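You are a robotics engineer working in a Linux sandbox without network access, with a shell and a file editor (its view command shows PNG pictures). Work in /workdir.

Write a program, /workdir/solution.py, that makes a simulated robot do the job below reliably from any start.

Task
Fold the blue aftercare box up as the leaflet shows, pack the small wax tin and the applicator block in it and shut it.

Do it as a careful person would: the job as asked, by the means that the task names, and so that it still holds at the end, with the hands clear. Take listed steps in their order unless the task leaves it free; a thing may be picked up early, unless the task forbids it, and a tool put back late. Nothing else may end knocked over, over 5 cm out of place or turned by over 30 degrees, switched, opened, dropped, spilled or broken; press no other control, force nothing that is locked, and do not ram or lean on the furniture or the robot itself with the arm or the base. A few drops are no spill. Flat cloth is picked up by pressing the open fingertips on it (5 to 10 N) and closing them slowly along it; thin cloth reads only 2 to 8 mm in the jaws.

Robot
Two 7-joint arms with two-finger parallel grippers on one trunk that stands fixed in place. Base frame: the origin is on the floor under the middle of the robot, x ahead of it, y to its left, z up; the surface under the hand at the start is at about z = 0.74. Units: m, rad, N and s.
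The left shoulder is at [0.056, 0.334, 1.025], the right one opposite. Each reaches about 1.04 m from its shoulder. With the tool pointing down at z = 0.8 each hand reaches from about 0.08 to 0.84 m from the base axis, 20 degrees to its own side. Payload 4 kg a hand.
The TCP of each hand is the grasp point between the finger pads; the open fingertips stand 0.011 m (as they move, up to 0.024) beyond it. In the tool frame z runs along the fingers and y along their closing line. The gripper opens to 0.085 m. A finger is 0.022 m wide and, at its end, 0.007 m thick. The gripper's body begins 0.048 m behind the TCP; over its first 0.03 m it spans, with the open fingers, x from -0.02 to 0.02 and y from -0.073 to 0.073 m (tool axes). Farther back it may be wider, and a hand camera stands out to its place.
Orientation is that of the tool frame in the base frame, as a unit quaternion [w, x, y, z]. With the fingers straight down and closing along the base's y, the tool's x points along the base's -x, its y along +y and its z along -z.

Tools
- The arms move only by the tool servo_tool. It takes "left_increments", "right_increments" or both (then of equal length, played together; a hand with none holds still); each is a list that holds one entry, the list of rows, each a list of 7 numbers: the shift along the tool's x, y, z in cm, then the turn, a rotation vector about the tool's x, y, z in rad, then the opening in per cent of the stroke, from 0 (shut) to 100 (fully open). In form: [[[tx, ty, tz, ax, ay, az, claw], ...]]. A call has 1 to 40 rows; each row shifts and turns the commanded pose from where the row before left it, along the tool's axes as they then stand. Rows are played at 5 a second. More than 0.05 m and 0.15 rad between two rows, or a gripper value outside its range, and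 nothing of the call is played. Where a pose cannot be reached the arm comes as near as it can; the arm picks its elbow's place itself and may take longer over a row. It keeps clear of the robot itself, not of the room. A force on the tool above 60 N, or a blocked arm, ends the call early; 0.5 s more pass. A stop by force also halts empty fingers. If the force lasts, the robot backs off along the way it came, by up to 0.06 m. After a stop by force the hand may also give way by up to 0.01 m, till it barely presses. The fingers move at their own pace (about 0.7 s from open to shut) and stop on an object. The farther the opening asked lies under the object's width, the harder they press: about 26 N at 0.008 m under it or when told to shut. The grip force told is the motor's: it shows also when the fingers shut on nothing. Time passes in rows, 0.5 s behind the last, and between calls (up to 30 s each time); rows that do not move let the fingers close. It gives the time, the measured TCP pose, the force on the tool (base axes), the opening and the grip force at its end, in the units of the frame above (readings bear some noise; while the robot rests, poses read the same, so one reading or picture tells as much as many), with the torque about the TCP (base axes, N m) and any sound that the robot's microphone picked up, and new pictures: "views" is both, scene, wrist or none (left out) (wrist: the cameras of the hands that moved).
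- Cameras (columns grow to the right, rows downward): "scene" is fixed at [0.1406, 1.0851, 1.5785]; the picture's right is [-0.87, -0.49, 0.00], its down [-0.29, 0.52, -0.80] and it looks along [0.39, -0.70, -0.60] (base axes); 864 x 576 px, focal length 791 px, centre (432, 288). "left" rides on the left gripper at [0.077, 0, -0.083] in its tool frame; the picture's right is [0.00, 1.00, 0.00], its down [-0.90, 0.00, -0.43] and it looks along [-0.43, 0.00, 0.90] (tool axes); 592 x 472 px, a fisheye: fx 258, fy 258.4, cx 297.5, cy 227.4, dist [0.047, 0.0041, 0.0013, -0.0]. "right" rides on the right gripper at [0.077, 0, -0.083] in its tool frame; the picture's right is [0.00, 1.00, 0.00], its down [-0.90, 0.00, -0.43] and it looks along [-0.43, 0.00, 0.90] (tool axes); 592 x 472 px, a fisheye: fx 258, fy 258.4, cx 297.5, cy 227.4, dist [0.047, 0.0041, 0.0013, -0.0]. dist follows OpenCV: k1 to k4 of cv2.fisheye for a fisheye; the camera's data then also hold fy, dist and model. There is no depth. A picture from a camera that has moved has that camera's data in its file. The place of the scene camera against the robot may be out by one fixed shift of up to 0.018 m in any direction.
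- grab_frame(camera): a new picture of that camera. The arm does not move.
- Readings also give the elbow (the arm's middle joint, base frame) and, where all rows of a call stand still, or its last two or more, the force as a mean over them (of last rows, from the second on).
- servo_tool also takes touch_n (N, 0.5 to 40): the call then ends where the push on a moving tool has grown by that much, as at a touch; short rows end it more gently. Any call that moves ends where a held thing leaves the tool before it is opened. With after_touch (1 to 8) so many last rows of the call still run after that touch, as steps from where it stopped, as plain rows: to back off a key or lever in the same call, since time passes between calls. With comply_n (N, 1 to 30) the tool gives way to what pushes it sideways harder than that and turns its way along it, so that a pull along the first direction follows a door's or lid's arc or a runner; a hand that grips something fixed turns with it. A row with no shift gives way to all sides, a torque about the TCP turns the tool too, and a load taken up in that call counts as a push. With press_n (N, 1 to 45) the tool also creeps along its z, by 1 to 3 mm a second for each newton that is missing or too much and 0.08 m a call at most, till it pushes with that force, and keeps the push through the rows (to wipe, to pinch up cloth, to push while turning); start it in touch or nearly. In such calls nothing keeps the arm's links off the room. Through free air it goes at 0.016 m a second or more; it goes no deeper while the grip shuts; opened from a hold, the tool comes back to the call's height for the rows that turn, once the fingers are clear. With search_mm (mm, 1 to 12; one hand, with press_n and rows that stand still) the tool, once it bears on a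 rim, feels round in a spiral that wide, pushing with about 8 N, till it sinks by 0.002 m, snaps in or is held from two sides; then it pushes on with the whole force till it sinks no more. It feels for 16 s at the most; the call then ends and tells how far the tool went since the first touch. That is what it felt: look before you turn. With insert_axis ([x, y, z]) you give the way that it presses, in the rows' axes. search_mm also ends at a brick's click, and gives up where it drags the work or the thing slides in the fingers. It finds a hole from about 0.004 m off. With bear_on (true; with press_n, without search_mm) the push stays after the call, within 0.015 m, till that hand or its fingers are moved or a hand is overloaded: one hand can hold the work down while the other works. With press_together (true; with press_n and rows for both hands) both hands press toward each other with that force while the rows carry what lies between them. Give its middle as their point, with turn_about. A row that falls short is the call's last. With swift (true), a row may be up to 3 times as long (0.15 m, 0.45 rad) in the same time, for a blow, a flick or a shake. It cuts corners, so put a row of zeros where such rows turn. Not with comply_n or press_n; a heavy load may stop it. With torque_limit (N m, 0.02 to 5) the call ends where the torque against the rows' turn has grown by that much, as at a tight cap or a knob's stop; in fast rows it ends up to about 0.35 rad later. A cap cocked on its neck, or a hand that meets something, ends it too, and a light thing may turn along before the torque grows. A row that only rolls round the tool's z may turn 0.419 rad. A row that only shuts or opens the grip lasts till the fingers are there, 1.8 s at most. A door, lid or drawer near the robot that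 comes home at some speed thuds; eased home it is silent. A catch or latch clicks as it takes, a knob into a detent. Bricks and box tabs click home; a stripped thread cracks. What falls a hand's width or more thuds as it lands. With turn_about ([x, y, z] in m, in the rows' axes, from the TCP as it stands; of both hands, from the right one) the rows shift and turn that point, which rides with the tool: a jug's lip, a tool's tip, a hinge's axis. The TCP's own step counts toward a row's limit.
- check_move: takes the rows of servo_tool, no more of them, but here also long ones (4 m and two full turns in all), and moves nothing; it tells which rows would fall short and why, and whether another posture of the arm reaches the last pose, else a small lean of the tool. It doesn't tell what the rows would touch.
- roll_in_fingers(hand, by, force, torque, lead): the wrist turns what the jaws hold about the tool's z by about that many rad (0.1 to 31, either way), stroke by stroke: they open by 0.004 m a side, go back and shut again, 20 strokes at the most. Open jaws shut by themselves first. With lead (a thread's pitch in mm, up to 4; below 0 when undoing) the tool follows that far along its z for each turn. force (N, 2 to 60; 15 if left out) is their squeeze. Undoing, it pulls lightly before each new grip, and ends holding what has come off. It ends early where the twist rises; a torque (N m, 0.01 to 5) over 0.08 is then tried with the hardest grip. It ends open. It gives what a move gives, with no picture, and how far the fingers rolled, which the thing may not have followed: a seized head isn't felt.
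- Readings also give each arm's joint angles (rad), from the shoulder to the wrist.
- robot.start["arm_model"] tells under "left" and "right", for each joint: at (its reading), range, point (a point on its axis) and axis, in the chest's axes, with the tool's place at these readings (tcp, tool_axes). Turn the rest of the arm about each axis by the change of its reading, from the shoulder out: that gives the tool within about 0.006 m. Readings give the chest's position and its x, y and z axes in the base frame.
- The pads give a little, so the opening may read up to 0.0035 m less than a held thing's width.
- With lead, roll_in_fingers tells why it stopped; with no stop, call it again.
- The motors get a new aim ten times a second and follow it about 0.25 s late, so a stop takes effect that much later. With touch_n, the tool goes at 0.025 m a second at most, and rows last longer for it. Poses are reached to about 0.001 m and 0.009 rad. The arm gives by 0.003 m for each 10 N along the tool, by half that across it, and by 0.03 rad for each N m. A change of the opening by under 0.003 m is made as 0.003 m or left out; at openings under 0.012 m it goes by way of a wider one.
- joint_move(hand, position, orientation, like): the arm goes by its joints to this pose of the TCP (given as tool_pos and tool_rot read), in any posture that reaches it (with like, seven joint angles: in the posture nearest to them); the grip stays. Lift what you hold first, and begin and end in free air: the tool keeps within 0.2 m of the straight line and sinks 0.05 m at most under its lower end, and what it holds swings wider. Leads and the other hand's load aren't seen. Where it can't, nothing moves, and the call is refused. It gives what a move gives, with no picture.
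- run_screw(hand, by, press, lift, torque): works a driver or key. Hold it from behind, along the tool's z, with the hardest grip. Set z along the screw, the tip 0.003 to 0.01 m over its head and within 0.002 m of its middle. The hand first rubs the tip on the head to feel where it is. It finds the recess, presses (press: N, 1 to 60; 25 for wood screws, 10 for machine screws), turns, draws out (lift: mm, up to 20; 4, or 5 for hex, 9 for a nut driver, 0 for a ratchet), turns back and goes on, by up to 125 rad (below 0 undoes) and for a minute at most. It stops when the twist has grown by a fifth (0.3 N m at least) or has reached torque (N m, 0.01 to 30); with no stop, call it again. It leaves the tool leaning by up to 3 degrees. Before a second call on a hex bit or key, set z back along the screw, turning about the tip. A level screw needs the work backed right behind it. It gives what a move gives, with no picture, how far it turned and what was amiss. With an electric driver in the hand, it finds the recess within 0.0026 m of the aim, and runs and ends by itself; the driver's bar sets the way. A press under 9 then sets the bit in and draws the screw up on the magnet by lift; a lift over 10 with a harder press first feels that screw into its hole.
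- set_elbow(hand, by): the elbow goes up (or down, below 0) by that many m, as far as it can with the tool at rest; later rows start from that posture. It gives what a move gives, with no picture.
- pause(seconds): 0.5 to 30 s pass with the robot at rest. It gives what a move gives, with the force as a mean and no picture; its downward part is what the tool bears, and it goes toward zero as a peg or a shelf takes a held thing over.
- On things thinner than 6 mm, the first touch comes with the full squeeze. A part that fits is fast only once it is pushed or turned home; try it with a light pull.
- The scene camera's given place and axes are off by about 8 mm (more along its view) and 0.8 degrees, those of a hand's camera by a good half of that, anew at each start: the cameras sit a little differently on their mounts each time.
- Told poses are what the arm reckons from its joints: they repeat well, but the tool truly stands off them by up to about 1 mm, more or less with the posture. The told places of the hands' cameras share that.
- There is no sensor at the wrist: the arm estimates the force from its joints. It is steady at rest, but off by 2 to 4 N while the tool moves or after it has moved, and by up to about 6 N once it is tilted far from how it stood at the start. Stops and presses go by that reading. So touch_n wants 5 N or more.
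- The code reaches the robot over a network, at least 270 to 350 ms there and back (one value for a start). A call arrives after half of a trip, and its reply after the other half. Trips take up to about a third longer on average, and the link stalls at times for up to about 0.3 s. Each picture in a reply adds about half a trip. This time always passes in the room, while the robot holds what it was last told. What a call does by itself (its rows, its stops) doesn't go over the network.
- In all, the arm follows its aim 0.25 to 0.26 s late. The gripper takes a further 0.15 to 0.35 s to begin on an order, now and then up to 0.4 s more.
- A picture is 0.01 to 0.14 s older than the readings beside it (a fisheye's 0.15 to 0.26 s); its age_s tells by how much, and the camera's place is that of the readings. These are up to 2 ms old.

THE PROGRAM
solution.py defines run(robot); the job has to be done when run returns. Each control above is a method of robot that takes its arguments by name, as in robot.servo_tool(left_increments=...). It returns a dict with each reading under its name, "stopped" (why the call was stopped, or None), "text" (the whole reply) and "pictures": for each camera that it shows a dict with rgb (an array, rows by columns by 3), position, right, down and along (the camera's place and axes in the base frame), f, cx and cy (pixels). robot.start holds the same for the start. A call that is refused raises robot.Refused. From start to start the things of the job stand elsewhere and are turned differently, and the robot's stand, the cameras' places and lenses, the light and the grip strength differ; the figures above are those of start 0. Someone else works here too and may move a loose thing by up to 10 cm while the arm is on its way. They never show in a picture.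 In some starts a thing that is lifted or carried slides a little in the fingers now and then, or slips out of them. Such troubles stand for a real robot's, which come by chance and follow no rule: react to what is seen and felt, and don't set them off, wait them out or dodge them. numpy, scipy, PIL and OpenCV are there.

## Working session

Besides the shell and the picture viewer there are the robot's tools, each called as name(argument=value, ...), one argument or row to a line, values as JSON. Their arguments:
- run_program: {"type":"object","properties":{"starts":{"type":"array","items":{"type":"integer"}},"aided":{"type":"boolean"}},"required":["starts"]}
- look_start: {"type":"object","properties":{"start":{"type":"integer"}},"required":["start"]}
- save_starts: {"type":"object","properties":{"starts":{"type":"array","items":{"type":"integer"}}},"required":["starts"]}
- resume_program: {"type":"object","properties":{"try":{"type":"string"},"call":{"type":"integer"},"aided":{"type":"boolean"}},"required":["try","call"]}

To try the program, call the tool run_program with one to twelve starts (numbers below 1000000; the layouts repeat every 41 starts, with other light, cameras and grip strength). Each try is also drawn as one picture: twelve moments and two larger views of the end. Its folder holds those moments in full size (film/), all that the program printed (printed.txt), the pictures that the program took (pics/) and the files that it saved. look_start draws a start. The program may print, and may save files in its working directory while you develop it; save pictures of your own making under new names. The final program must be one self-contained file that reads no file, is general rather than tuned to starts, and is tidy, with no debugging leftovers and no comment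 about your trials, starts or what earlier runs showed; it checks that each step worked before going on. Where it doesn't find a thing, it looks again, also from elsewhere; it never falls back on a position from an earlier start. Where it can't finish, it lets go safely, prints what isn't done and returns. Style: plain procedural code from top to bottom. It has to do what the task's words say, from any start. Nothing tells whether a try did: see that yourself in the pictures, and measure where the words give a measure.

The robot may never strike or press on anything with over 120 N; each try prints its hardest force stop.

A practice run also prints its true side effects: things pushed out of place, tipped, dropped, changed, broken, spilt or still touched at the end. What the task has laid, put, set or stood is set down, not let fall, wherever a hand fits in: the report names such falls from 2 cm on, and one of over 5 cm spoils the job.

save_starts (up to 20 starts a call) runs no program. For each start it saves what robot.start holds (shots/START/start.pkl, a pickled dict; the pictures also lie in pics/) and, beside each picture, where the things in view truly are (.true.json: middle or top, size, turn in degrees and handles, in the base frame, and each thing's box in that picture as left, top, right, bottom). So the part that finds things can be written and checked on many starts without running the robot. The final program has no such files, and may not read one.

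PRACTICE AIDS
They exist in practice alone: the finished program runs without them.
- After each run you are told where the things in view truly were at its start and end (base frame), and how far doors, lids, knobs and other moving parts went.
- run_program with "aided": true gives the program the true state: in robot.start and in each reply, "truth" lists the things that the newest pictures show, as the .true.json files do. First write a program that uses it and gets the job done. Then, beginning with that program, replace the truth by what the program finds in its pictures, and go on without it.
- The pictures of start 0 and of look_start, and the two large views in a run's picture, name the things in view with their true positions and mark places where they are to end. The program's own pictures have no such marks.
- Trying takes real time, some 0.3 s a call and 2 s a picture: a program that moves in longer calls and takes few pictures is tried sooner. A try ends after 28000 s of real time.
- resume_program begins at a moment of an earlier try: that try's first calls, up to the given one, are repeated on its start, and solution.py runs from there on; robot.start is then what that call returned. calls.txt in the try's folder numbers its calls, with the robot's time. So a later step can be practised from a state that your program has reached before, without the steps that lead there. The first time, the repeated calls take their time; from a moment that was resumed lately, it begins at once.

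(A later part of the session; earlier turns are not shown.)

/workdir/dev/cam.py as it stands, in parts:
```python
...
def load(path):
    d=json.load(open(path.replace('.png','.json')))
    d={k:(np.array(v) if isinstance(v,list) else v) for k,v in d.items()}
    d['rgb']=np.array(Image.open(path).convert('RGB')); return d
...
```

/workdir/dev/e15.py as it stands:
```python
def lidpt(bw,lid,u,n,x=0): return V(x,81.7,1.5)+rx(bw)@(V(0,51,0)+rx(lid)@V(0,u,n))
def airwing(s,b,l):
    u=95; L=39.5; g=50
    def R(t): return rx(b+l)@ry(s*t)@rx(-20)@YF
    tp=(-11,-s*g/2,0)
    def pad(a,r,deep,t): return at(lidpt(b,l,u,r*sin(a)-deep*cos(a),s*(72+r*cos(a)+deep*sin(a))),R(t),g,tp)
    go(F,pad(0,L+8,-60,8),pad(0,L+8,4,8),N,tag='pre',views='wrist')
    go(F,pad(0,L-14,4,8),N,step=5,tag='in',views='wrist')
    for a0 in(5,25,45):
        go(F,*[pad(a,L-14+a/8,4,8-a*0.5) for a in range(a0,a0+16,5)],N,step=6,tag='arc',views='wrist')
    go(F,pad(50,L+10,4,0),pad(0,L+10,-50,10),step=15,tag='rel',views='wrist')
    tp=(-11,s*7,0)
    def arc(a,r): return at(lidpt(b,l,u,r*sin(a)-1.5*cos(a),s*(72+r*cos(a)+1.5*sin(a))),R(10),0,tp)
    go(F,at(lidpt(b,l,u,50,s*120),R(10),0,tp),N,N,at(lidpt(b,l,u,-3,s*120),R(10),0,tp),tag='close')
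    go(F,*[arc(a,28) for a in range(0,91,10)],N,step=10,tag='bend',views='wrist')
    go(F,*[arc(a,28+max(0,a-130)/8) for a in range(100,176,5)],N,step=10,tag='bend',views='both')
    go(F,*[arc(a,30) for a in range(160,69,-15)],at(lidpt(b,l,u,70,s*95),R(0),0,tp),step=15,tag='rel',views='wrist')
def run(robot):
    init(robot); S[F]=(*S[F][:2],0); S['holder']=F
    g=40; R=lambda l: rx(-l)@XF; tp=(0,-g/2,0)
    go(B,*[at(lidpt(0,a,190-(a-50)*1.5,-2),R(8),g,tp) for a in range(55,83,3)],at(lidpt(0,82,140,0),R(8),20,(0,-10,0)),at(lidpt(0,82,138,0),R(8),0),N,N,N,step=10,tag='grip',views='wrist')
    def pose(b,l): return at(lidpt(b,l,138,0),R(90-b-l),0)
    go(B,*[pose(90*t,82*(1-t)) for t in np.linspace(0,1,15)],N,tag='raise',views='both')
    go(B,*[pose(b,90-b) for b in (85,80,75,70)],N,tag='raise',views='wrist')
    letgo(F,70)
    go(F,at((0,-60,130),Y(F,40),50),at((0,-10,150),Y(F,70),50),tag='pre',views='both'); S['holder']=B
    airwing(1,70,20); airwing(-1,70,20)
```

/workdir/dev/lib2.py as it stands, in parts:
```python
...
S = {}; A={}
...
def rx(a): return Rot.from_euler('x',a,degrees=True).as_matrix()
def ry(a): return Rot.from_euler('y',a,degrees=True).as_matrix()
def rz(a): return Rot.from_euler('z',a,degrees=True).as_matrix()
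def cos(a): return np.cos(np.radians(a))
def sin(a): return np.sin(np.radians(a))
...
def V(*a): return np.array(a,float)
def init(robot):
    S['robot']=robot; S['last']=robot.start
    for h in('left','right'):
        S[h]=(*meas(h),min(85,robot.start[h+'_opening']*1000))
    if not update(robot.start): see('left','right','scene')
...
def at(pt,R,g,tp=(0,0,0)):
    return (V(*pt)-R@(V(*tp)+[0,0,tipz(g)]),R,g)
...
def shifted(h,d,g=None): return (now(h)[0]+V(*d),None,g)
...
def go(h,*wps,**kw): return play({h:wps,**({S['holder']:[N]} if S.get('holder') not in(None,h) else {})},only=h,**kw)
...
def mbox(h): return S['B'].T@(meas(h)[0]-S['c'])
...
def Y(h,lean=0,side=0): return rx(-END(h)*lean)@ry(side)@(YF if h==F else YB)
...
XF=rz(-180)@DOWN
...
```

resume_program(
  try="047_start26",
  call=85,
  aided=true,
)

```text
start 26: the program ran to its end; ended at 432 s after 25 calls; force stops 0; side effects: none; picture: runs/048_start26/film.png
truly, at the start (base frame, m): blue aftercare box middle [0.497, 0.126, 0.741], turned -11.0 degrees; small wax tin middle [0.715, 0.011, 0.749], turned -25.0 degrees; blue aftercare box inside top [0.497, 0.128, 0.743], turned -11.0 degrees; applicator block middle [0.743, -0.105, 0.749], turned 74.0 degrees; blue aftercare box left lid wing middle [0.447, 0.352, 0.741], turned to 0.0 degrees (shut 90.0, open 0.0); blue aftercare box left back ear middle [0.417, 0.25, 0.741], turned to 0.0 degrees (shut 90.0, open 0.0); blue aftercare box lid middle [0.537, 0.331, 0.741], turned to 0.0 degrees (shut 90.0, open 0.0); blue aftercare box back wall middle [0.517, 0.231, 0.741], turned to -0.0 degrees (shut 90.0, open 0.0); blue aftercare box inner wall middle [0.465, -0.036, 0.741], turned to 0.0 degrees (shut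 90.0, open 0.0); blue aftercare box lid flap middle [0.555, 0.427, 0.741], turned to 0.0 degrees (shut 90.0, open 0.0); blue aftercare box wall top middle [0.471, -0.008, 0.741], turned to -0.0 degrees (shut 90.0, open 0.0); blue aftercare box left side middle [0.396, 0.146, 0.741], turned to -0.0 degrees (shut 90.0, open 0.0); blue aftercare box right lid wing middle [0.627, 0.317, 0.741], turned to 0.0 degrees (shut 90.0, open 0.0); blue aftercare box right back ear middle [0.617, 0.211, 0.741], turned to 0.0 degrees (shut 90.0, open 0.0); blue aftercare box front wall middle [0.476, 0.021, 0.741], turned to -0.0 degrees (shut 90.0, open 0.0); blue aftercare box left front ear middle [0.376, 0.04, 0.741], turned to -0.0 degrees (shut 90.0, open 0.0)
truly, at the end (base frame, m): blue aftercare box middle [0.491, 0.12, 0.742], turned -10.0 degrees; small wax tin middle [0.715, 0.011, 0.749], turned -25.0 degrees; blue aftercare box inside top [0.491, 0.121, 0.743], turned -10.0 degrees; applicator block middle [0.743, -0.105, 0.749], turned 74.0 degrees; blue aftercare box left side middle [0.415, 0.134, 0.767], turned to 89.7 degrees (shut 90.0, open 0.0); blue aftercare box left back ear middle [0.458, 0.208, 0.767], turned to 84.4 degrees (shut 90.0, open 0.0); blue aftercare box wall top middle [0.477, 0.043, 0.792], turned to 92.7 degrees (shut 90.0, open 0.0); blue aftercare box inner wall middle [0.477, 0.046, 0.767], turned to 86.5 degrees (shut 90.0, open 0.0); blue aftercare box front wall middle [0.476, 0.039, 0.767], turned to 89.5 degrees (shut 90.0, open 0.0); blue aftercare box right back ear middle [0.553, 0.191, 0.767], turned to 83.2 degrees (shut 90.0, open 0.0); blue aftercare box back wall middle [0.51, 0.225, 0.742], turned to -0.0 degrees (shut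 90.0, open 0.0); blue aftercare box right front ear middle [0.523, 0.034, 0.767], turned to 89.6 degrees (shut 90.0, open 0.0); blue aftercare box right side middle [0.566, 0.106, 0.767], turned to 89.7 degrees (shut 90.0, open 0.0); blue aftercare box lid middle [0.528, 0.323, 0.761], turned to 14.4 degrees (shut 90.0, open 0.0); blue aftercare box right lid wing middle [0.619, 0.31, 0.761], turned to 0.0 degrees (shut 90.0, open 0.0); blue aftercare box left lid wing middle [0.439, 0.343, 0.761], turned to 0.0 degrees (shut 90.0, open 0.0)
truly, parts that move: blue aftercare box left lid wing turns from 90 (shut) to 0 (open) degrees: 0 at the start, 0 to 0 on the way, 0 at the end; blue aftercare box left back ear turns from 90 (shut) to 0 (open) degrees: 0 at the start, 0 to 84.4 on the way, 84.4 at the end; blue aftercare box lid turns from 90 (shut) to 0 (open) degrees: 0 at the start, 0 to 47.2 on the way, 14.4 at the end; blue aftercare box back wall turns from 90 (shut) to 0 (open) degrees: -0 at the start, -0.2 to 5.6 on the way, -0 at the end; blue aftercare box inner wall turns from 90 (shut) to 0 (open) degrees: 0 at the start, 0 to 86.5 on the way, 86.5 at the end; blue aftercare box lid flap turns from 90 (shut) to 0 (open) degrees: 0 at the start, 0 to 10.6 on the way, 10.6 at the end; blue aftercare box wall top turns from 90 (shut) to 0 (open) degrees: -0 at the start, -0 to 92.8 on the way, 92.7 at the end; blue aftercare box left side turns from 90 (shut) to 0 (open) degrees: -0 at the start, -0 to 89.7 on the way, 89.7 at the end
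      bw=5.6 fw=89.5 iw=86.4 lbe=84.4 lf=5.5 lfe=89.6 lid=47.2 ls=89.7 rbe=83.2 rfe=89.6 rs=89.7 wt=92.8 box=[0.493, 0.123, 0.741] -10.0 t0
[grip] 360s l [ -0.2 154.7 161.6] e[-0.2 -0.5 -0.3] 0.4d F[-0.  0. -1.] o0.0 oF[-2. -1. 25.] 
      bw=-0.0 lid=14.1 box=[0.493, 0.123, 0.741] -10.0 t0
[raise] 365s l [ -0.4  81.9 214.1] e[-0.4  0.2 -0.4] 0.4d F[-0.  1. -0.] o0.0 oF[-2. -1. 25.] 
       box=[0.493, 0.123, 0.741] -10.0 t0
[raise] 367s l [ -0.6  98.8 210.9] e[-0.6 -0.3 -0.5] 0.3d F[-1.  1. -1.] o0.0 oF[-2. -1. 25.] 
[letgo2] 370s r [ -3.3 -44.3 102.3] e[ -2.8  -2.7 -17.7] 0.9d F[-1. -0.  1.] o0.0 oF[-1.  1. -1.] 
      lid=14.4 box=[0.491, 0.12, 0.742] -10.0 t0
[in] 380s r [ 76.2  78.5 140.3] e[ 0.5  0.2 -0.3] 0.4d F[-2.  4. -2.] o49.6 oF[-0.  0. -1.] 
      lf=10.6 box=[0.491, 0.12, 0.742] -10.0 t0
[arc] 382s r [ 74.6  72.9 140.7] e[0.6 0.2 0.1] 0.3d F[-2.  4. -2.] o49.6 oF[-0.  0. -1.] 
[arc] 384s r [ 69.6  66.9 140.3] e[ 0.6  0.2 -0.3] 0.4d F[-1.  3. -2.] o49.6 oF[-0.  0. -0.] 
[arc] 386s r [ 60.6  62.8 140.4] e[-0.1  0.8 -0.2] 0.5d F[-1.  3. -3.] o49.6 oF[-0.  0. -0.] 
[bend] 395s r [ 84.9  46.4 142.3] e[-0.  -0.1  0. ] 0.5d F[ 0.  4. -2.] o0.0 oF[-0.  1. -1.] 
[bend] 399s r [ 50.   70.1 141.9] e[-0.1  0.1 -0.4] 0.5d F[-2.  2. -2.] o0.0 oF[-1.  1. -1.] 
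[in] 408s r [-75.6  78.5 141.1] e[0.2 0.2 0.5] 0.3d F[-2.  4. -2.] o50.4 oF[-1.  1. -1.] 
[arc] 410s r [-73.5  72.8 140.9] e[0.5 0.2 0.3] 0.2d F[-1.  4. -2.] o50.4 oF[-1.  1. -1.] 
[arc] 412s r [-68.5  67.1 141.1] e[0.5 0.4 0.5] 0.3d F[-0.  4. -3.] o50.4 oF[-1.  0. -1.] 
[arc] 414s r [-60.8  62.1 140.5] e[-0.1  0.2 -0.1] 0.5d F[-1.  4. -3.] o50.4 oF[-0.  1. -1.] 
[bend] 423s r [-85.   47.1 142.2] e[ 0.   0.6 -0.1] 0.2d F[-1.  4. -2.] o0.0 oF[-1.  1. -0.] 
[bend] 428s r [-50.2  70.8 142.9] e[-0.1  0.7  0.6] 0.3d F[-1.  3. -2.] o0.0 oF[-1.  1. -1.]
```

```bash
cd /workdir; python3 - <<'E'
s=open('dev/e15.py').read()
a=s.index("    go(B,*[at(lidpt(0,a,190"); b=s.index("    go(B,*[pose(b,90-b)")
s=s[:a]+'''    go(B,at((0,300,90),R(45),g,tp),*[at(lidpt(0,a,u,-2),R(45),g,tp) for a,u in((6,215),(6,185),(15,182),(25,175),(35,160),(45,138))],at(lidpt(0,45,138,0),R(45),20,(0,-10,0)),at(lidpt(0,45,138,0),R(45),0),N,N,N,step=15,tag='grip',views='wrist')
    def pose(b,l): return at(lidpt(b,l,138,0),R(90-b-l),0)
    go(B,*[pose(90*t,45*(1-t)) for t in np.linspace(0,1,15)],N,tag='raise',views='both')
    if S['last']['left_opening']<0.001: return
'''+s[b:]
s=s.replace("(85,80,75,70)","(85,80,75)").replace("70,20","75,15")
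open('dev/e15.py','w').write(s)
E
cat dev/lib2.py dev/e15.py > solution.py
```

```text
(no output)
```

resume_program(
  try="047_start26",
  call=86,
  aided=true,
)

```text
start 26: the program ran to its end; ended at 436 s after 25 calls; force stops 0; side effects: care box lid is still touched; care box flap is still touched; picture: runs/049_start26/film.png
truly, at the start (base frame, m): blue aftercare box middle [0.497, 0.126, 0.741], turned -11.0 degrees; small wax tin middle [0.715, 0.011, 0.749], turned -25.0 degrees; blue aftercare box inside top [0.497, 0.128, 0.743], turned -11.0 degrees; applicator block middle [0.743, -0.105, 0.749], turned 74.0 degrees; blue aftercare box left lid wing middle [0.447, 0.352, 0.741], turned to 0.0 degrees (shut 90.0, open 0.0); blue aftercare box left back ear middle [0.417, 0.25, 0.741], turned to 0.0 degrees (shut 90.0, open 0.0); blue aftercare box lid middle [0.537, 0.331, 0.741], turned to 0.0 degrees (shut 90.0, open 0.0); blue aftercare box back wall middle [0.517, 0.231, 0.741], turned to -0.0 degrees (shut 90.0, open 0.0); blue aftercare box inner wall middle [0.465, -0.036, 0.741], turned to 0.0 degrees (shut 90.0, open 0.0); blue aftercare box lid flap middle [0.555, 0.427, 0.741], turned to 0.0 degrees (shut 90.0, open 0.0); blue aftercare box wall top middle [0.471, -0.008, 0.741], turned to -0.0 degrees (shut 90.0, open 0.0); blue aftercare box left side middle [0.396, 0.146, 0.741], turned to -0.0 degrees (shut 90.0, open 0.0); blue aftercare box right lid wing middle [0.627, 0.317, 0.741], turned to 0.0 degrees (shut 90.0, open 0.0); blue aftercare box right back ear middle [0.617, 0.211, 0.741], turned to 0.0 degrees (shut 90.0, open 0.0); blue aftercare box front wall middle [0.476, 0.021, 0.741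], turned to -0.0 degrees (shut 90.0, open 0.0); blue aftercare box left front ear middle [0.376, 0.04, 0.741], turned to -0.0 degrees (shut 90.0, open 0.0)
truly, at the end (base frame, m): blue aftercare box middle [0.493, 0.11, 0.746], turned -10.0 degrees; small wax tin middle [0.715, 0.011, 0.749], turned -25.0 degrees; blue aftercare box inside top [0.493, 0.112, 0.748], turned -10.0 degrees; applicator block middle [0.743, -0.105, 0.749], turned 74.0 degrees; blue aftercare box lid flap middle [0.512, 0.216, 0.97], turned to 0.1 degrees (shut 90.0, open 0.0); blue aftercare box lid middle [0.512, 0.216, 0.872], turned to 29.9 degrees (shut 90.0, open 0.0); blue aftercare box left side middle [0.417, 0.122, 0.772], turned to 89.6 degrees (shut 90.0, open 0.0); blue aftercare box left lid wing middle [0.422, 0.232, 0.876], turned to 0.0 degrees (shut 90.0, open 0.0); blue aftercare box right lid wing middle [0.602, 0.2, 0.876], turned to 0.0 degrees (shut 90.0, open 0.0); blue aftercare box left back ear middle [0.459, 0.195, 0.777], turned to 87.3 degrees (shut 90.0, open 0.0); blue aftercare box wall top middle [0.479, 0.03, 0.792], turned to 92.7 degrees (shut 90.0, open 0.0); blue aftercare box inner wall middle [0.48, 0.035, 0.767], turned to 86.5 degrees (shut 90.0, open 0.0); blue aftercare box front wall middle [0.479, 0.028, 0.767], turned to 89.5 degrees (shut 90.0, open 0.0); blue aftercare box back wall middle [0.51, 0.203, 0.774], turned to 56.6 degrees (shut 90.0, open 0.0); blue aftercare box right back ear middle [0.554, 0.179, 0.777], turned to 87.3 degrees (shut 90.0, open 0.0); blue aftercare box right front ear middle [0.526, 0.023, 0.767], turned to 89.6 degrees (shut 90.0, open 0.0)
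truly, parts that move: blue aftercare box left lid wing turns from 90 (shut) to 0 (open) degrees: 0 at the start, 0 to 0 on the way, 0 at the end; blue aftercare box left back ear turns from 90 (shut) to 0 (open) degrees: 0 at the start, 0 to 89 on the way, 87.3 at the end; blue aftercare box lid turns from 90 (shut) to 0 (open) degrees: 0 at the start, 0 to 47.2 on the way, 29.9 at the end; blue aftercare box back wall turns from 90 (shut) to 0 (open) degrees: -0 at the start, -0 to 81.5 on the way, 56.6 at the end; blue aftercare box inner wall turns from 90 (shut) to 0 (open) degrees: 0 at the start, 0 to 86.5 on the way, 86.5 at the end; blue aftercare box lid flap turns from 90 (shut) to 0 (open) degrees: 0 at the start, -2.3 to 5.5 on the way, 0.1 at the end; blue aftercare box wall top turns from 90 (shut) to 0 (open) degrees: -0 at the start, -0 to 92.8 on the way, 92.7 at the end; blue aftercare box left side turns from 90 (shut) to 0 (open) degrees: -0 at the start, -0 to 89.7 on the way, 89.6 at the end
3, 0.123, 0.741] -10.0 t0
[raise] 370s l [ -0.2  82.3 214.4] e[-0.2  0.6 -0.1] 0.8d F[-4.  3. -6.] o3.2 oF[-2. -1. 26.] 
      bw=81.5 lbe=89.0 lf=-2.3 lid=9.2 rs=89.4 box=[0.494, 0.123, 0.744] -10.0 t2
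[raise] 372s l [ -0.3  94.4 211.8] e[-0.3 -0.5 -1. ] 0.3d F[-3.  0. -6.] o3.2 oF[-2. -1. 26.] 
      lbe=88.6 lf=-0.3 lid=15.3 rbe=88.5 box=[0.494, 0.123, 0.743] -10.0 t1
[letgo2] 375s r [ -4.  -44.5  81.3] e[ -3.1  -3.1 -17.6] 1.1d F[ 0. -0. -1.] o0.0 oF[-1.  0. -1.] 
      lbe=87.6 lf=0.0 lid=27.5 rbe=87.5 box=[0.493, 0.112, 0.746] -10.0 t3
      bw=58.9 lid=27.9 box=[0.493, 0.112, 0.746] -10.0 t3
[in] 383s r [ 73.7  70.9 121.5] e[ -2.   -3.2 -20.4] 0.9d F[ 0.  4. -2.] o49.6 oF[-0.  0. -1.] 
       box=[0.493, 0.112, 0.746] -10.0 t3
[arc] 385s r [ 71.3  65.9 122. ] e[ -2.6  -2.5 -19.9] 1.0d F[-1.  4. -1.] o49.6 oF[-0.  0. -1.] 
       box=[0.493, 0.112, 0.746] -10.0 t3
[arc] 387s r [ 66.7  60.3 122.2] e[ -2.3  -2.2 -19.7] 1.0d F[-1.  3. -1.] o49.6 oF[-0.  0. -1.] 
       box=[0.493, 0.112, 0.746] -10.0 t3
[arc] 389s r [ 58.4  55.1 121.7] e[ -2.3  -2.6 -20.2] 1.1d F[ 0.  2. -2.] o49.6 oF[-0.  0. -1.] 
       box=[0.493, 0.112, 0.746] -10.0 t3
      bw=58.3 box=[0.493, 0.111, 0.746] -10.0 t3
[bend] 398s r [ 82.5  39.5 123.6] e[ -2.5  -2.7 -20. ] 1.0d F[-1.  3. -1.] o0.0 oF[-1.  0. -1.] 
      bw=57.9 lid=28.8 box=[0.493, 0.111, 0.746] -10.0 t3
[bend] 402s r [ 47.6  63.5 123.4] e[ -2.5  -2.2 -20.2] 1.0d F[-0.  4. -2.] o0.0 oF[-0.  0. -1.] 
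       box=[0.493, 0.111, 0.746] -10.0 t3
      bw=57.5 lid=29.1 box=[0.493, 0.111, 0.746] -10.0 t3
      bw=57.2 lid=29.3 box=[0.493, 0.111, 0.746] -10.0 t3
[in] 413s r [-77.9  72.1 123. ] e[ -2.2  -2.  -18.9] 1.3d F[-1.  3. -3.] o50.4 oF[-1.  1. -1.] 
       box=[0.493, 0.111, 0.746] -10.0 t3
[arc] 415s r [-76.3  65.9 123.2] e[ -2.4  -2.6 -18.7] 1.1d F[-1.  4. -3.] o50.4 oF[-1.  1. -1.] 
       box=[0.493, 0.111, 0.746] -10.0 t3
[arc] 417s r [-70.7  60.4 123. ] e[ -1.7  -2.  -18.9] 1.0d F[-2.  3. -3.] o50.4 oF[-1.  1. -1.] 
       box=[0.493, 0.111, 0.746] -10.0 t3
[arc] 419s r [-63.   55.4 123.5] e[ -2.3  -2.3 -18.4] 1.1d F[-1.  4. -3.] o50.4 oF[-1.  1. -1.] 
       box=[0.493, 0.111, 0.746] -10.0 t3
       box=[0.493, 0.111, 0.746] -10.0 t3
[bend] 427s r [-86.9  39.7 125.5] e[ -2.   -2.5 -18.1] 1.1d F[-1.  3. -2.] o0.0 oF[-1.  1. -1.] 
      bw=56.7 box=[0.493, 0.11, 0.746] -10.0 t3
[bend] 432s r [-52.7  63.9 124.7] e[ -2.6  -1.9 -18.9] 1.1d F[-0.  2. -2.] o0.0 oF[-1.  1. -1.] 
       box=[0.493, 0.11, 0.746] -10.0 t4
```

```bash
cd /workdir; grep -E " 37[0-9]\." runs/049_start26/calls.txt; python3 - <<'E'
s=open('dev/e15.py').read()
s=s[:s.index('def run')].replace("lidpt(b,l,","LP(").replace("def airwing(s,b,l)","def airwing(s)").replace("rx(b+l)","rx(90)")+'''
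def LP(u,n,x): return mbox(B)*V(0,1,1)+V(x,-n,u-162)
def run(robot):
    init(robot); S[B]=(*S[B][:2],0); S['holder']=B
    go(B,shifted(B,(0,3,-7)),N,tag='low',views='wrist')
    go(F,at((0,-10,150),Y(F,70),50),tag='pre',views='both')
    airwing(1); airwing(-1)
'''
open('dev/e16.py','w').write(s)
E
cat dev/lib2.py dev/e16.py > solution.py
```

```text
89 372.2 s servo_tool
90 375.1 s servo_tool
91 378.1 s servo_tool
```

resume_program(
  try="049_start26",
  call=91,
  aided=true,
)

```text
start 26: the program ran to its end; ended at 422 s after 16 calls; force stops 0; side effects: care box lid is still touched; care box flap is still touched; picture: runs/050_start26/film.png
truly, at the start (base frame, m): blue aftercare box middle [0.497, 0.126, 0.741], turned -11.0 degrees; small wax tin middle [0.715, 0.011, 0.749], turned -25.0 degrees; blue aftercare box inside top [0.497, 0.128, 0.743], turned -11.0 degrees; applicator block middle [0.743, -0.105, 0.749], turned 74.0 degrees; blue aftercare box left lid wing middle [0.447, 0.352, 0.741], turned to 0.0 degrees (shut 90.0, open 0.0); blue aftercare box left back ear middle [0.417, 0.25, 0.741], turned to 0.0 degrees (shut 90.0, open 0.0); blue aftercare box lid middle [0.537, 0.331, 0.741], turned to 0.0 degrees (shut 90.0, open 0.0); blue aftercare box back wall middle [0.517, 0.231, 0.741], turned to -0.0 degrees (shut 90.0, open 0.0); blue aftercare box inner wall middle [0.465, -0.036, 0.741], turned to 0.0 degrees (shut 90.0, open 0.0); blue aftercare box lid flap middle [0.555, 0.427, 0.741], turned to 0.0 degrees (shut 90.0, open 0.0); blue aftercare box wall top middle [0.471, -0.008, 0.741], turned to -0.0 degrees (shut 90.0, open 0.0); blue aftercare box left side middle [0.396, 0.146, 0.741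], turned to -0.0 degrees (shut 90.0, open 0.0); blue aftercare box right lid wing middle [0.627, 0.317, 0.741], turned to 0.0 degrees (shut 90.0, open 0.0); blue aftercare box right back ear middle [0.617, 0.211, 0.741], turned to 0.0 degrees (shut 90.0, open 0.0); blue aftercare box front wall middle [0.476, 0.021, 0.741], turned to -0.0 degrees (shut 90.0, open 0.0); blue aftercare box left front ear middle [0.376, 0.04, 0.741], turned to -0.0 degrees (shut 90.0, open 0.0)
truly, at the end (base frame, m): blue aftercare box middle [0.509, 0.111, 0.747], turned -10.0 degrees; small wax tin middle [0.715, 0.011, 0.749], turned -25.0 degrees; blue aftercare box inside top [0.51, 0.113, 0.748], turned -10.0 degrees; applicator block middle [0.743, -0.105, 0.749], turned 74.0 degrees; blue aftercare box lid flap middle [0.52, 0.219, 0.967], turned to 0.2 degrees (shut 90.0, open 0.0); blue aftercare box left lid wing middle [0.433, 0.23, 0.87], turned to 9.8 degrees (shut 90.0, open 0.0); blue aftercare box lid middle [0.523, 0.218, 0.87], turned to 31.0 degrees (shut 90.0, open 0.0); blue aftercare box left back ear middle [0.474, 0.197, 0.774], turned to 87.4 degrees (shut 90.0, open 0.0); blue aftercare box right lid wing middle [0.592, 0.186, 0.876], turned to 86.5 degrees (shut 90.0, open 0.0); blue aftercare box left side middle [0.433, 0.123, 0.77], turned to 89.6 degrees (shut 90.0, open 0.0); blue aftercare box back wall middle [0.525, 0.204, 0.772], turned to 56.9 degrees (shut 90.0, open 0.0); blue aftercare box right back ear middle [0.569, 0.18, 0.777], turned to 87.3 degrees (shut 90.0, open 0.0); blue aftercare box wall top middle [0.494, 0.032, 0.795], turned to 92.7 degrees (shut 90.0, open 0.0); blue aftercare box inner wall middle [0.496, 0.037, 0.77],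 turned to 86.5 degrees (shut 90.0, open 0.0); blue aftercare box right side middle [0.584, 0.097, 0.775], turned to 89.5 degrees (shut 90.0, open 0.0); blue aftercare box front wall middle [0.495, 0.03, 0.77], turned to 89.5 degrees (shut 90.0, open 0.0)
truly, parts that move: blue aftercare box left lid wing turns from 90 (shut) to 0 (open) degrees: 0 at the start, 0 to 12.2 on the way, 9.8 at the end; blue aftercare box left back ear turns from 90 (shut) to 0 (open) degrees: 0 at the start, 0 to 88.6 on the way, 87.4 at the end; blue aftercare box lid turns from 90 (shut) to 0 (open) degrees: 0 at the start, 0 to 47.2 on the way, 31 at the end; blue aftercare box back wall turns from 90 (shut) to 0 (open) degrees: -0 at the start, -0 to 81.5 on the way, 56.9 at the end; blue aftercare box inner wall turns from 90 (shut) to 0 (open) degrees: 0 at the start, 0 to 86.5 on the way, 86.5 at the end; blue aftercare box lid flap turns from 90 (shut) to 0 (open) degrees: 0 at the start, -2.3 to 5.5 on the way, 0.2 at the end; blue aftercare box wall top turns from 90 (shut) to 0 (open) degrees: -0 at the start, -0 to 92.8 on the way, 92.7 at the end; blue aftercare box left side turns from 90 (shut) to 0 (open) degrees: -0 at the start, -0 to 89.7 on the way, 89.6 at the end
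      fw=89.5 iw=86.5 lbe=87.6 lfe=89.6 lid=27.5 ls=89.6 rfe=89.6 rs=89.4 wt=92.7 box=[0.493, 0.112, 0.746] -10.0 t3
[low] 380s l [ -0.4 108.4 205.3] e[ 0.  -0.3 -1.7] 0.1d F[ 0. -1. -0.] o2.8 oF[-1.  4. -2.] 
      lid=30.2 rbe=87.5 box=[0.494, 0.113, 0.742] -10.0 t1
       box=[0.494, 0.113, 0.742] -10.0 t1
      bw=58.7 lid=30.7 box=[0.494, 0.113, 0.742] -10.0 t1
[in] 386s r [ 84.6  83.7 133.3] e[ 8.8 -2.9 -1.3] 1.0d F[ 8.  4. -6.] o51.2 oF[-10.  -0.   3.] 
      bw=58.4 lf=0.3 lid=31.0 rlw=1.4 box=[0.484, 0.112, 0.743] -10.0 t1
[arc] 388s r [ 86.3  78.8 132. ] e[12.4 -3.7 -2.4] 1.3d F[13.  4. -6.] o51.6 oF[-14.  -0.   3.] 
      bw=57.8 lf=0.5 lid=31.7 rlw=14.5 box=[0.478, 0.112, 0.744] -11.0 t2
[arc] 391s r [ 78.6  72.8 132.3] e[ 9.6 -4.4 -1.9] 1.2d F[ 9. -1. -5.] o51.2 oF[-10.   4.   3.] 
      bw=57.3 lf=0.0 lid=33.2 rlw=48.2 box=[0.484, 0.117, 0.744] -10.0 t2
[arc] 393s r [ 68.   66.2 133.3] e[ 7.3 -4.1 -1. ] 1.1d F[ 6. -3. -3.] o51.2 oF[-8.  6.  2.] 
      bw=57.5 lf=-0.3 rlw=60.1 box=[0.487, 0.118, 0.744] -9.0 t2
      bw=56.8 lf=0.1 lid=32.5 rlw=29.0 box=[0.491, 0.112, 0.743] -10.0 t1
[bend] 402s r [ 87.2  56.1 137.2] e[ 2.2 -0.2  0.7] 0.5d F[ 3.  6. -2.] o0.0 oF[-5. -1. -1.] 
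      bw=57.1 lf=0.7 lid=31.8 rlw=88.3 box=[0.483, 0.109, 0.744] -11.0 t1
[bend] 407s r [ 53.7  80.2 136.9] e[ 3.6 -2.   0.9] 0.3d F[ 1.  1. -2.] o0.0 oF[-3.  3. -1.] 
      bw=57.3 lf=-0.0 lid=33.2 rlw=161.7 box=[0.488, 0.116, 0.744] -10.0 t1
      bw=57.5 lid=32.1 rlw=86.5 box=[0.491, 0.112, 0.743] -10.0 t1
      lf=0.1 box=[0.491, 0.113, 0.743] -10.0 t1
[in] 416s r [-83.9  87.6 133.7] e[-8.1  0.2 -0.8] 0.9d F[-7.  3. -4.] o50.4 oF[ 6. -1.  2.] 
      lf=-0.2 lid=31.6 llw=0.9 box=[0.502, 0.112, 0.745] -10.0 t2
[arc] 419s r [-86.3  81.6 135.1] e[-12.3   0.8  -2.2] 1.0d F[-13.   3.  -5.] o51.6 oF[12.  2.  3.] 
      bw=57.3 lid=31.2 llw=12.2 box=[0.508, 0.112, 0.746] -10.0 t2
[arc] 422s r [-81.8  74.1 137. ] e[-12.8  -0.1  -2.6] 1.5d F[-0.  4. -2.] o50.0 oF[-1.  1. -2.] stopped in row 6 (right hand): the held thing left the tool; the commanded pose is now the measured one
```

```bash
cd /workdir; cat > dev/e17.py <<'E'
def lidpt(bw,lid,u,n,x=0): return V(x,81.7,1.5)+rx(bw)@(V(0,51,0)+rx(lid)@V(0,u,n))
def airwing(s,b,l):
    T=rx(b+l-90)
    def roll(a,u,g,r=26): return at(lidpt(b,l,u,r*sin(a),s*(72+r*cos(a))),T@rz(-s*a)@XF,g)
    go(B,roll(0,215,45),roll(0,108,45),roll(0,108,0),N,N,N,tag='grip',views='wrist')
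    go(B,*[roll(a,108,0) for a in range(5,96,5)],N,tag='roll',views='wrist')
    go(B,*[roll(a,108,0) for a in range(85,54,-10)],roll(55,108,20),N,N,roll(55,215,20),tag='rel',views='wrist')
    def pin(x,u,g): return at(lidpt(b,l,u,-1.5,s*x),T@ry(s*15)@XF,g,(0,-g/2,0))
    go(B,pin(130,215,25),pin(130,112,25),pin(90,112,25),tag='pre')
    go(B,pin(60,112,25),N,step=8,tag='sweep',views='wrist')
    for g in (16,12.5,9):
        go(B,pin(60,112,g),N,N,N,step=3,tag='pinch',views='wrist')
    go(B,pin(60,112,25),N,N,pin(120,112,25),pin(120,215,25),step=15,tag='rel',views='both')
def run(robot):
    init(robot); S[F]=(*S[F][:2],0); S[B]=(*S[B][:2],0); S['holder']=F
    def pose(b,l,g=0,u=138): return at(lidpt(b,l,u,0),rx(b+l-90)@XF,g)
    go(B,*[pose(90-40*t,22*t) for t in np.linspace(0,1,8)],pose(50,22,40),N,N,pose(50,22,40,215),tag='rel',views='both')
    airwing(1,50,22); airwing(-1,50,22)
    def flap(b,l,f,g,d=12): return at(lidpt(b,l,153,0)+rx(b+l+f)@V(0,d,0),rx(b+l+f-90)@XF,g)
    go(B,flap(50,22,0,45,65),flap(50,22,0,45),flap(50,22,0,0),N,N,N,tag='grip',views='wrist')
    go(B,*[flap(50-10*t,22-40*t,85*t,0) for t in np.linspace(0,1,15)],N,tag='flap',views='both')
    go(B,*[flap(50-10*t,22-40*t,45+40*t,0) for t in np.linspace(1,0.3,10)],flap(47,10,57,30),N,N,flap(47,10,57,30,70),tag='rel',views='both')
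E
cat dev/lib2.py dev/e17.py > solution.py
```

```text
(no output)
```

resume_program(
  try="049_start26",
  call=88,
  aided=true,
)

```text
start 26: the program ran to its end; ended at 390 s after 5 calls; force stops 0; side effects: care box is still touched; picture: runs/051_start26/film.png
truly, at the start (base frame, m): blue aftercare box middle [0.497, 0.126, 0.741], turned -11.0 degrees; small wax tin middle [0.715, 0.011, 0.749], turned -25.0 degrees; blue aftercare box inside top [0.497, 0.128, 0.743], turned -11.0 degrees; applicator block middle [0.743, -0.105, 0.749], turned 74.0 degrees; blue aftercare box left lid wing middle [0.447, 0.352, 0.741], turned to 0.0 degrees (shut 90.0, open 0.0); blue aftercare box left back ear middle [0.417, 0.25, 0.741], turned to 0.0 degrees (shut 90.0, open 0.0); blue aftercare box lid middle [0.537, 0.331, 0.741], turned to 0.0 degrees (shut 90.0, open 0.0); blue aftercare box back wall middle [0.517, 0.231, 0.741], turned to -0.0 degrees (shut 90.0, open 0.0); blue aftercare box inner wall middle [0.465, -0.036, 0.741], turned to 0.0 degrees (shut 90.0, open 0.0); blue aftercare box lid flap middle [0.555, 0.427, 0.741], turned to 0.0 degrees (shut 90.0, open 0.0); blue aftercare box wall top middle [0.471, -0.008, 0.741], turned to -0.0 degrees (shut 90.0, open 0.0); blue aftercare box left side middle [0.396, 0.146, 0.741], turned to -0.0 degrees (shut 90.0, open 0.0); blue aftercare box right lid wing middle [0.627, 0.317, 0.741], turned to 0.0 degrees (shut 90.0, open 0.0); blue aftercare box right back ear middle [0.617, 0.211, 0.741], turned to 0.0 degrees (shut 90.0, open 0.0); blue aftercare box front wall middle [0.476, 0.021, 0.741], turned to -0.0 degrees (shut 90.0, open 0.0); blue aftercare box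 left front ear middle [0.376, 0.04, 0.741], turned to -0.0 degrees (shut 90.0, open 0.0)
truly, at the end (base frame, m): blue aftercare box middle [0.494, 0.123, 0.741], turned -10.0 degrees; small wax tin middle [0.715, 0.011, 0.749], turned -25.0 degrees; blue aftercare box inside top [0.495, 0.125, 0.743], turned -10.0 degrees; applicator block middle [0.743, -0.105, 0.749], turned 74.0 degrees; blue aftercare box inner wall middle [0.481, 0.05, 0.767], turned to 86.5 degrees (shut 90.0, open 0.0); blue aftercare box front wall middle [0.479, 0.043, 0.767], turned to 89.5 degrees (shut 90.0, open 0.0); blue aftercare box wall top middle [0.48, 0.046, 0.792], turned to 92.7 degrees (shut 90.0, open 0.0); blue aftercare box left side middle [0.419, 0.137, 0.767], turned to 89.6 degrees (shut 90.0, open 0.0); blue aftercare box right side middle [0.57, 0.109, 0.767], turned to 89.4 degrees (shut 90.0, open 0.0); blue aftercare box left back ear middle [0.461, 0.212, 0.767], turned to 84.5 degrees (shut 90.0, open 0.0); blue aftercare box right back ear middle [0.556, 0.194, 0.767], turned to 84.2 degrees (shut 90.0, open 0.0); blue aftercare box back wall middle [0.513, 0.225, 0.755], turned to 30.7 degrees (shut 90.0, open 0.0); blue aftercare box lid flap middle [0.538, 0.358, 0.9], turned to -0.2 degrees (shut 90.0, open 0.0); blue aftercare box right lid wing middle [0.617, 0.281, 0.828], turned to 0.0 degrees (shut 90.0, open 0.0); blue aftercare box lid middle [0.526, 0.296, 0.826], turned to 18.9 degrees (shut 90.0, open 0.0); blue aftercare box left lid wing middle [0.436, 0.314, 0.828], turned to 0.0 degrees (shut 90.0, open 0.0)
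truly, parts that move: blue aftercare box left lid wing turns from 90 (shut) to 0 (open) degrees: 0 at the start, 0 to 0 on the way, 0 at the end; blue aftercare box left back ear turns from 90 (shut) to 0 (open) degrees: 0 at the start, 0 to 89 on the way, 84.5 at the end; blue aftercare box lid turns from 90 (shut) to 0 (open) degrees: 0 at the start, 0 to 47.2 on the way, 18.9 at the end; blue aftercare box back wall turns from 90 (shut) to 0 (open) degrees: -0 at the start, -0 to 81.5 on the way, 30.7 at the end; blue aftercare box inner wall turns from 90 (shut) to 0 (open) degrees: 0 at the start, 0 to 86.5 on the way, 86.5 at the end; blue aftercare box lid flap turns from 90 (shut) to 0 (open) degrees: 0 at the start, -2.3 to 5.5 on the way, -0.2 at the end; blue aftercare box wall top turns from 90 (shut) to 0 (open) degrees: -0 at the start, -0 to 92.8 on the way, 92.7 at the end; blue aftercare box left side turns from 90 (shut) to 0 (open) degrees: -0 at the start, -0 to 89.7 on the way, 89.6 at the end
      bw=81.5 fw=89.5 iw=86.5 lbe=89.0 lf=-2.3 lid=9.2 ls=89.6 rfe=89.6 rs=89.4 wt=92.7 box=[0.494, 0.123, 0.744] -10.0 t2
      bw=30.7 lbe=84.5 lf=-0.2 lid=18.9 rbe=84.2 box=[0.494, 0.123, 0.741] -10.0 t0
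[grip] 378s l [ 97.7 153.5 164.9] e[-0.3 -1.8 -1.2] 0.8d F[-1. -0. -0.] o0.0 oF[-1.  0. 25.] 
[roll] 383s l [ 68.9 129.1 173. ] e[-0.8 -1.5 -1.1] 0.9d F[-1. -0. -0.] o0.0 oF[-1.  0. 25.] 
   !! left hand out of reach, approached as far as the arm can: row 8 (row 8: joint 6 at its end (1 is at the shoulder); short by 0.008 m and 0.122 rad)
```

```bash
cd /workdir; tail -5 runs/051_start26/calls.txt; python3 - <<'E'
import pickle
d=pickle.load(open('shots/26/start.pkl','rb'))
for h in('left','right'):
    m=d['arm_model'][h]
    print(h,m if not isinstance(m,dict) else [(k,v) for k,v in m.items()])
print([k for k in d])
s=open('dev/e17.py').read()
s=s[:s.index('def run')]+'''def run(robot):
    init(robot); S[F]=(*S[F][:2],0); S['holder']=F
    airwing(1,A['bw'],A['lid']); airwing(-1,A['bw'],A['lid'])
    def flap(b,l,f,g,d=12): return at(lidpt(b,l,153,0)+rx(b+l+f)@V(0,d,0),rx(b+l+f-90)@XF,g)
    b,l=A['bw'],A['lid']
    go(B,flap(b,l,0,45,65),flap(b,l,0,45),flap(b,l,0,0),N,N,N,tag='grip',views='wrist')
    go(B,*[flap(b-5*t,l-25*t,90*t,0) for t in np.linspace(0,1,15)],N,tag='flap',views='both')
    go(B,*[flap(b-5*t,l-25*t,50+40*t,0) for t in np.linspace(1,0,10)],flap(b,l,50,30),N,N,flap(b,l,50,30,55),tag='rel',views='both')
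'''
open('dev/e17.py','w').write(s)
E
cat dev/lib2.py dev/e17.py > solution.py
```

```text
89 374.2 s servo_tool
90 377.7 s servo_tool
91 382.8 s servo_tool
92 387.1 s servo_tool
93 390.1 s servo_tool
left [('at', [-0.80721, 0.52657, -1.42384, 1.49871, 0.52028, 1.5584, 2.54033]), ('range', [[-3.05433, 3.05433], [-2.19911, 2.19911], [-3.05433, 3.05433], [0.03491, 2.53073], [-3.05433, 3.05433], [-2.04204, 2.04204], [-3.05433, 3.05433]]), ('point', [[0.06, 0.33, -0.1284], [0.0561, 0.3337, 0.0], [0.1246, 0.4145, 0.1819], [0.1946, 0.4863, 0.3669], [0.3635, 0.3639, 0.3678], [0.4508, 0.3039, 0.3666], [0.4509, 0.3037, 0.1991]]), ('axis', [[0.0, 0.0, -1.0], [-0.7223, 0.6915, 0.0], [0.3475, 0.363, 0.8646], [0.4856, 0.7191, -0.4971], [0.8251, -0.5649, -0.0112], [0.565, 0.8251, 0.0], [0.001, -0.0007, -1.0]]), ('slides', [False, False, False, False, False, False, False]), ('tcp', [0.451, 0.3036, 0.0571]), ('tool_axes', [[-1.0, -0.0008, -0.001], [-0.0008, 1.0, -0.0007], [0.001, -0.0007, -1.0]])]
right [('at', [-0.17558, 0.29793, -0.78959, 1.48789, 0.21171, 1.44321, 2.5234]), ('range', [[-3.05433, 3.05433], [-2.19911, 2.19911], [-3.05433, 3.05433], [0.03491, 2.53073], [-3.05433, 3.05433], [-2.04204, 2.04204], [-3.05433, 3.05433]]), ('point', [[0.06, -0.33, -0.1284], [0.0591, -0.3353, 0.0], [0.1187, -0.3524, 0.2011], [0.1761, -0.358, 0.4036], [0.341, -0.2329, 0.3785], [0.4265, -0.1718, 0.365], [0.4265, -0.1716, 0.1976]]), ('axis', [[0.0, 0.0, 1.0], [0.1747, 0.9846, 0.0], [-0.289, 0.0513, -0.956], [-0.5453, 0.8119, 0.2084], [-0.8081, -0.5753, 0.1267], [-0.58, 0.8147, 0.0], [-0.0004, -0.0003, 1.0]]), ('slides', [False, False, False, False, False, False, False]), ('tcp', [0.4265, -0.1716, 0.0555]), ('tool_axes', [[-1.0, -0.0005, -0.0004], [-0.0005, 1.0, 0.0003], [0.0004, 0.0003, -1.0]])]
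['stopped', 'text', 'time_s', 'left_tool_pos', 'left_tool_rot', 'left_force', 'left_ft_torque', 'left_opening', 'left_finger_force', 'left_joint angles', 'left_elbow', 'right_tool_pos', 'right_tool_rot', 'right_force', 'right_ft_torque', 'right_opening', 'right_finger_force', 'right_joint angles', 'right_elbow', 'chest position', 'chest axes', 'pictures', 'arm_model']
```

resume_program(
  try="051_start26",
  call=89,
  aided=true,
)

```text
start 26: the program ran to its end; ended at 391 s after 4 calls; force stops 0; side effects: care box is still touched; picture: runs/052_start26/film.png
truly, at the start (base frame, m): blue aftercare box middle [0.497, 0.126, 0.741], turned -11.0 degrees; small wax tin middle [0.715, 0.011, 0.749], turned -25.0 degrees; blue aftercare box inside top [0.497, 0.128, 0.743], turned -11.0 degrees; applicator block middle [0.743, -0.105, 0.749], turned 74.0 degrees; blue aftercare box left lid wing middle [0.447, 0.352, 0.741], turned to 0.0 degrees (shut 90.0, open 0.0); blue aftercare box left back ear middle [0.417, 0.25, 0.741], turned to 0.0 degrees (shut 90.0, open 0.0); blue aftercare box lid middle [0.537, 0.331, 0.741], turned to 0.0 degrees (shut 90.0, open 0.0); blue aftercare box back wall middle [0.517, 0.231, 0.741], turned to -0.0 degrees (shut 90.0, open 0.0); blue aftercare box inner wall middle [0.465, -0.036, 0.741], turned to 0.0 degrees (shut 90.0, open 0.0); blue aftercare box lid flap middle [0.555, 0.427, 0.741], turned to 0.0 degrees (shut 90.0, open 0.0); blue aftercare box wall top middle [0.471, -0.008, 0.741], turned to -0.0 degrees (shut 90.0, open 0.0); blue aftercare box left side middle [0.396, 0.146, 0.741], turned to -0.0 degrees (shut 90.0, open 0.0); blue aftercare box right lid wing middle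 [0.627, 0.317, 0.741], turned to 0.0 degrees (shut 90.0, open 0.0); blue aftercare box right back ear middle [0.617, 0.211, 0.741], turned to 0.0 degrees (shut 90.0, open 0.0); blue aftercare box front wall middle [0.476, 0.021, 0.741], turned to -0.0 degrees (shut 90.0, open 0.0); blue aftercare box left front ear middle [0.376, 0.04, 0.741], turned to -0.0 degrees (shut 90.0, open 0.0)
truly, at the end (base frame, m): blue aftercare box middle [0.494, 0.124, 0.741], turned -10.0 degrees; small wax tin middle [0.715, 0.011, 0.749], turned -25.0 degrees; blue aftercare box inside top [0.494, 0.125, 0.743], turned -10.0 degrees; applicator block middle [0.743, -0.105, 0.749], turned 74.0 degrees; blue aftercare box inner wall middle [0.481, 0.05, 0.767], turned to 86.5 degrees (shut 90.0, open 0.0); blue aftercare box front wall middle [0.479, 0.043, 0.767], turned to 89.5 degrees (shut 90.0, open 0.0); blue aftercare box wall top middle [0.48, 0.047, 0.792], turned to 92.7 degrees (shut 90.0, open 0.0); blue aftercare box left side middle [0.418, 0.137, 0.767], turned to 89.6 degrees (shut 90.0, open 0.0); blue aftercare box right side middle [0.569, 0.11, 0.767], turned to 89.4 degrees (shut 90.0, open 0.0); blue aftercare box lid flap middle [0.536, 0.358, 0.901], turned to -0.2 degrees (shut 90.0, open 0.0); blue aftercare box left back ear middle [0.461, 0.212, 0.767], turned to 84.8 degrees (shut 90.0, open 0.0); blue aftercare box right back ear middle [0.556, 0.195, 0.767], turned to 84.6 degrees (shut 90.0, open 0.0); blue aftercare box back wall middle [0.512, 0.225, 0.755], turned to 32.9 degrees (shut 90.0, open 0.0); blue aftercare box right lid wing middle [0.607, 0.271, 0.839], turned to 48.3 degrees (shut 90.0, open 0.0); leaflet middle [0.794, 0.41, 0.873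], turned -70.0 degrees; blue aftercare box lid middle [0.525, 0.295, 0.827], turned to 16.6 degrees (shut 90.0, open 0.0)
truly, parts that move: blue aftercare box left lid wing turns from 90 (shut) to 0 (open) degrees: 0 at the start, 0 to 0 on the way, 0 at the end; blue aftercare box left back ear turns from 90 (shut) to 0 (open) degrees: 0 at the start, 0 to 85 on the way, 84.8 at the end; blue aftercare box lid turns from 90 (shut) to 0 (open) degrees: 0 at the start, 0 to 47.2 on the way, 16.6 at the end; blue aftercare box back wall turns from 90 (shut) to 0 (open) degrees: -0 at the start, -0 to 81.5 on the way, 32.9 at the end; blue aftercare box inner wall turns from 90 (shut) to 0 (open) degrees: 0 at the start, 0 to 86.5 on the way, 86.5 at the end; blue aftercare box lid flap turns from 90 (shut) to 0 (open) degrees: 0 at the start, -2.3 to 5.5 on the way, -0.2 at the end; blue aftercare box wall top turns from 90 (shut) to 0 (open) degrees: -0 at the start, -0 to 92.8 on the way, 92.7 at the end; blue aftercare box left side turns from 90 (shut) to 0 (open) degrees: -0 at the start, -0 to 89.7 on the way, 89.6 at the end
      bw=30.7 fw=89.5 iw=86.5 lbe=84.5 lf=-0.2 lid=18.9 ls=89.6 rbe=84.2 rfe=89.6 rs=89.4 wt=92.7 box=[0.494, 0.123, 0.741] -10.0 t0
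[grip] 379s l [ 97.8 209.5 126.9] e[-0.2 -1.6 -1.2] 0.4d F[-3. -2. -1.] o2.8 oF[-1.  0. 24.] 
      bw=31.7 lid=17.6 rbe=84.4 rlw=-0.4 box=[0.494, 0.123, 0.741] -10.0 t0
[roll] 384s l [ 70.  190.5 144.9] e[ 0.2 -0.8  0.1] 0.2d F[ 2. -1. -2.] o3.2 oF[-1.  1. 24.] 
      lbe=85.0 lfe=89.6 lid=15.5 rbe=84.8 rlw=94.8 box=[0.494, 0.124, 0.741] -10.0 t0
      bw=32.9 lbe=84.8 lid=16.6 rbe=84.6 rlw=48.3 box=[0.494, 0.124, 0.741] -10.0 t0
   !! left hand out of reach, approached as far as the arm can: row 6 (row 6: joint 6 at its end (1 is at the shoulder); short by 0.006 m and 0.105 rad)
```

```bash
cd /workdir; tail -3 runs/052_start26/calls.txt; python3 - <<'E'
s=open('dev/e17.py').read()
a=s.index('    def pin'); b=s.index('def run')
s=s[:a]+'''def pinch(s,b,l):
    def pin(x,u,g): return at(lidpt(b,l,u,-1.5,s*x),rx(b+l-90)@XF,g,(0,-g/2,0))
    go(B,pin(115,165,18),pin(115,127,18),tag='pre')
    go(B,pin(60,127,18),N,step=8,tag='sweep',views='wrist')
    for g in (12.5,9):
        go(B,pin(60,127,g),N,N,N,step=3,tag='pinch',views='wrist')
    go(B,pin(60,127,18),N,N,pin(105,127,18),pin(105,215,18),step=15,tag='rel',views='both')
'''+s[b:]
s=s.replace("roll(55,215,20)","roll(55,165,20)").replace("    airwing(1,A['bw'],A['lid']); airwing(-1,A['bw'],A['lid'])","    pinch(1,A['bw'],A['lid']); airwing(-1,A['bw'],A['lid']); pinch(-1,A['bw'],A['lid'])")
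open('dev/e17.py','w').write(s)
E
cat dev/lib2.py dev/e17.py > solution.py
```

```text
91 384.0 s servo_tool
92 388.3 s servo_tool
93 390.7 s servo_tool
```

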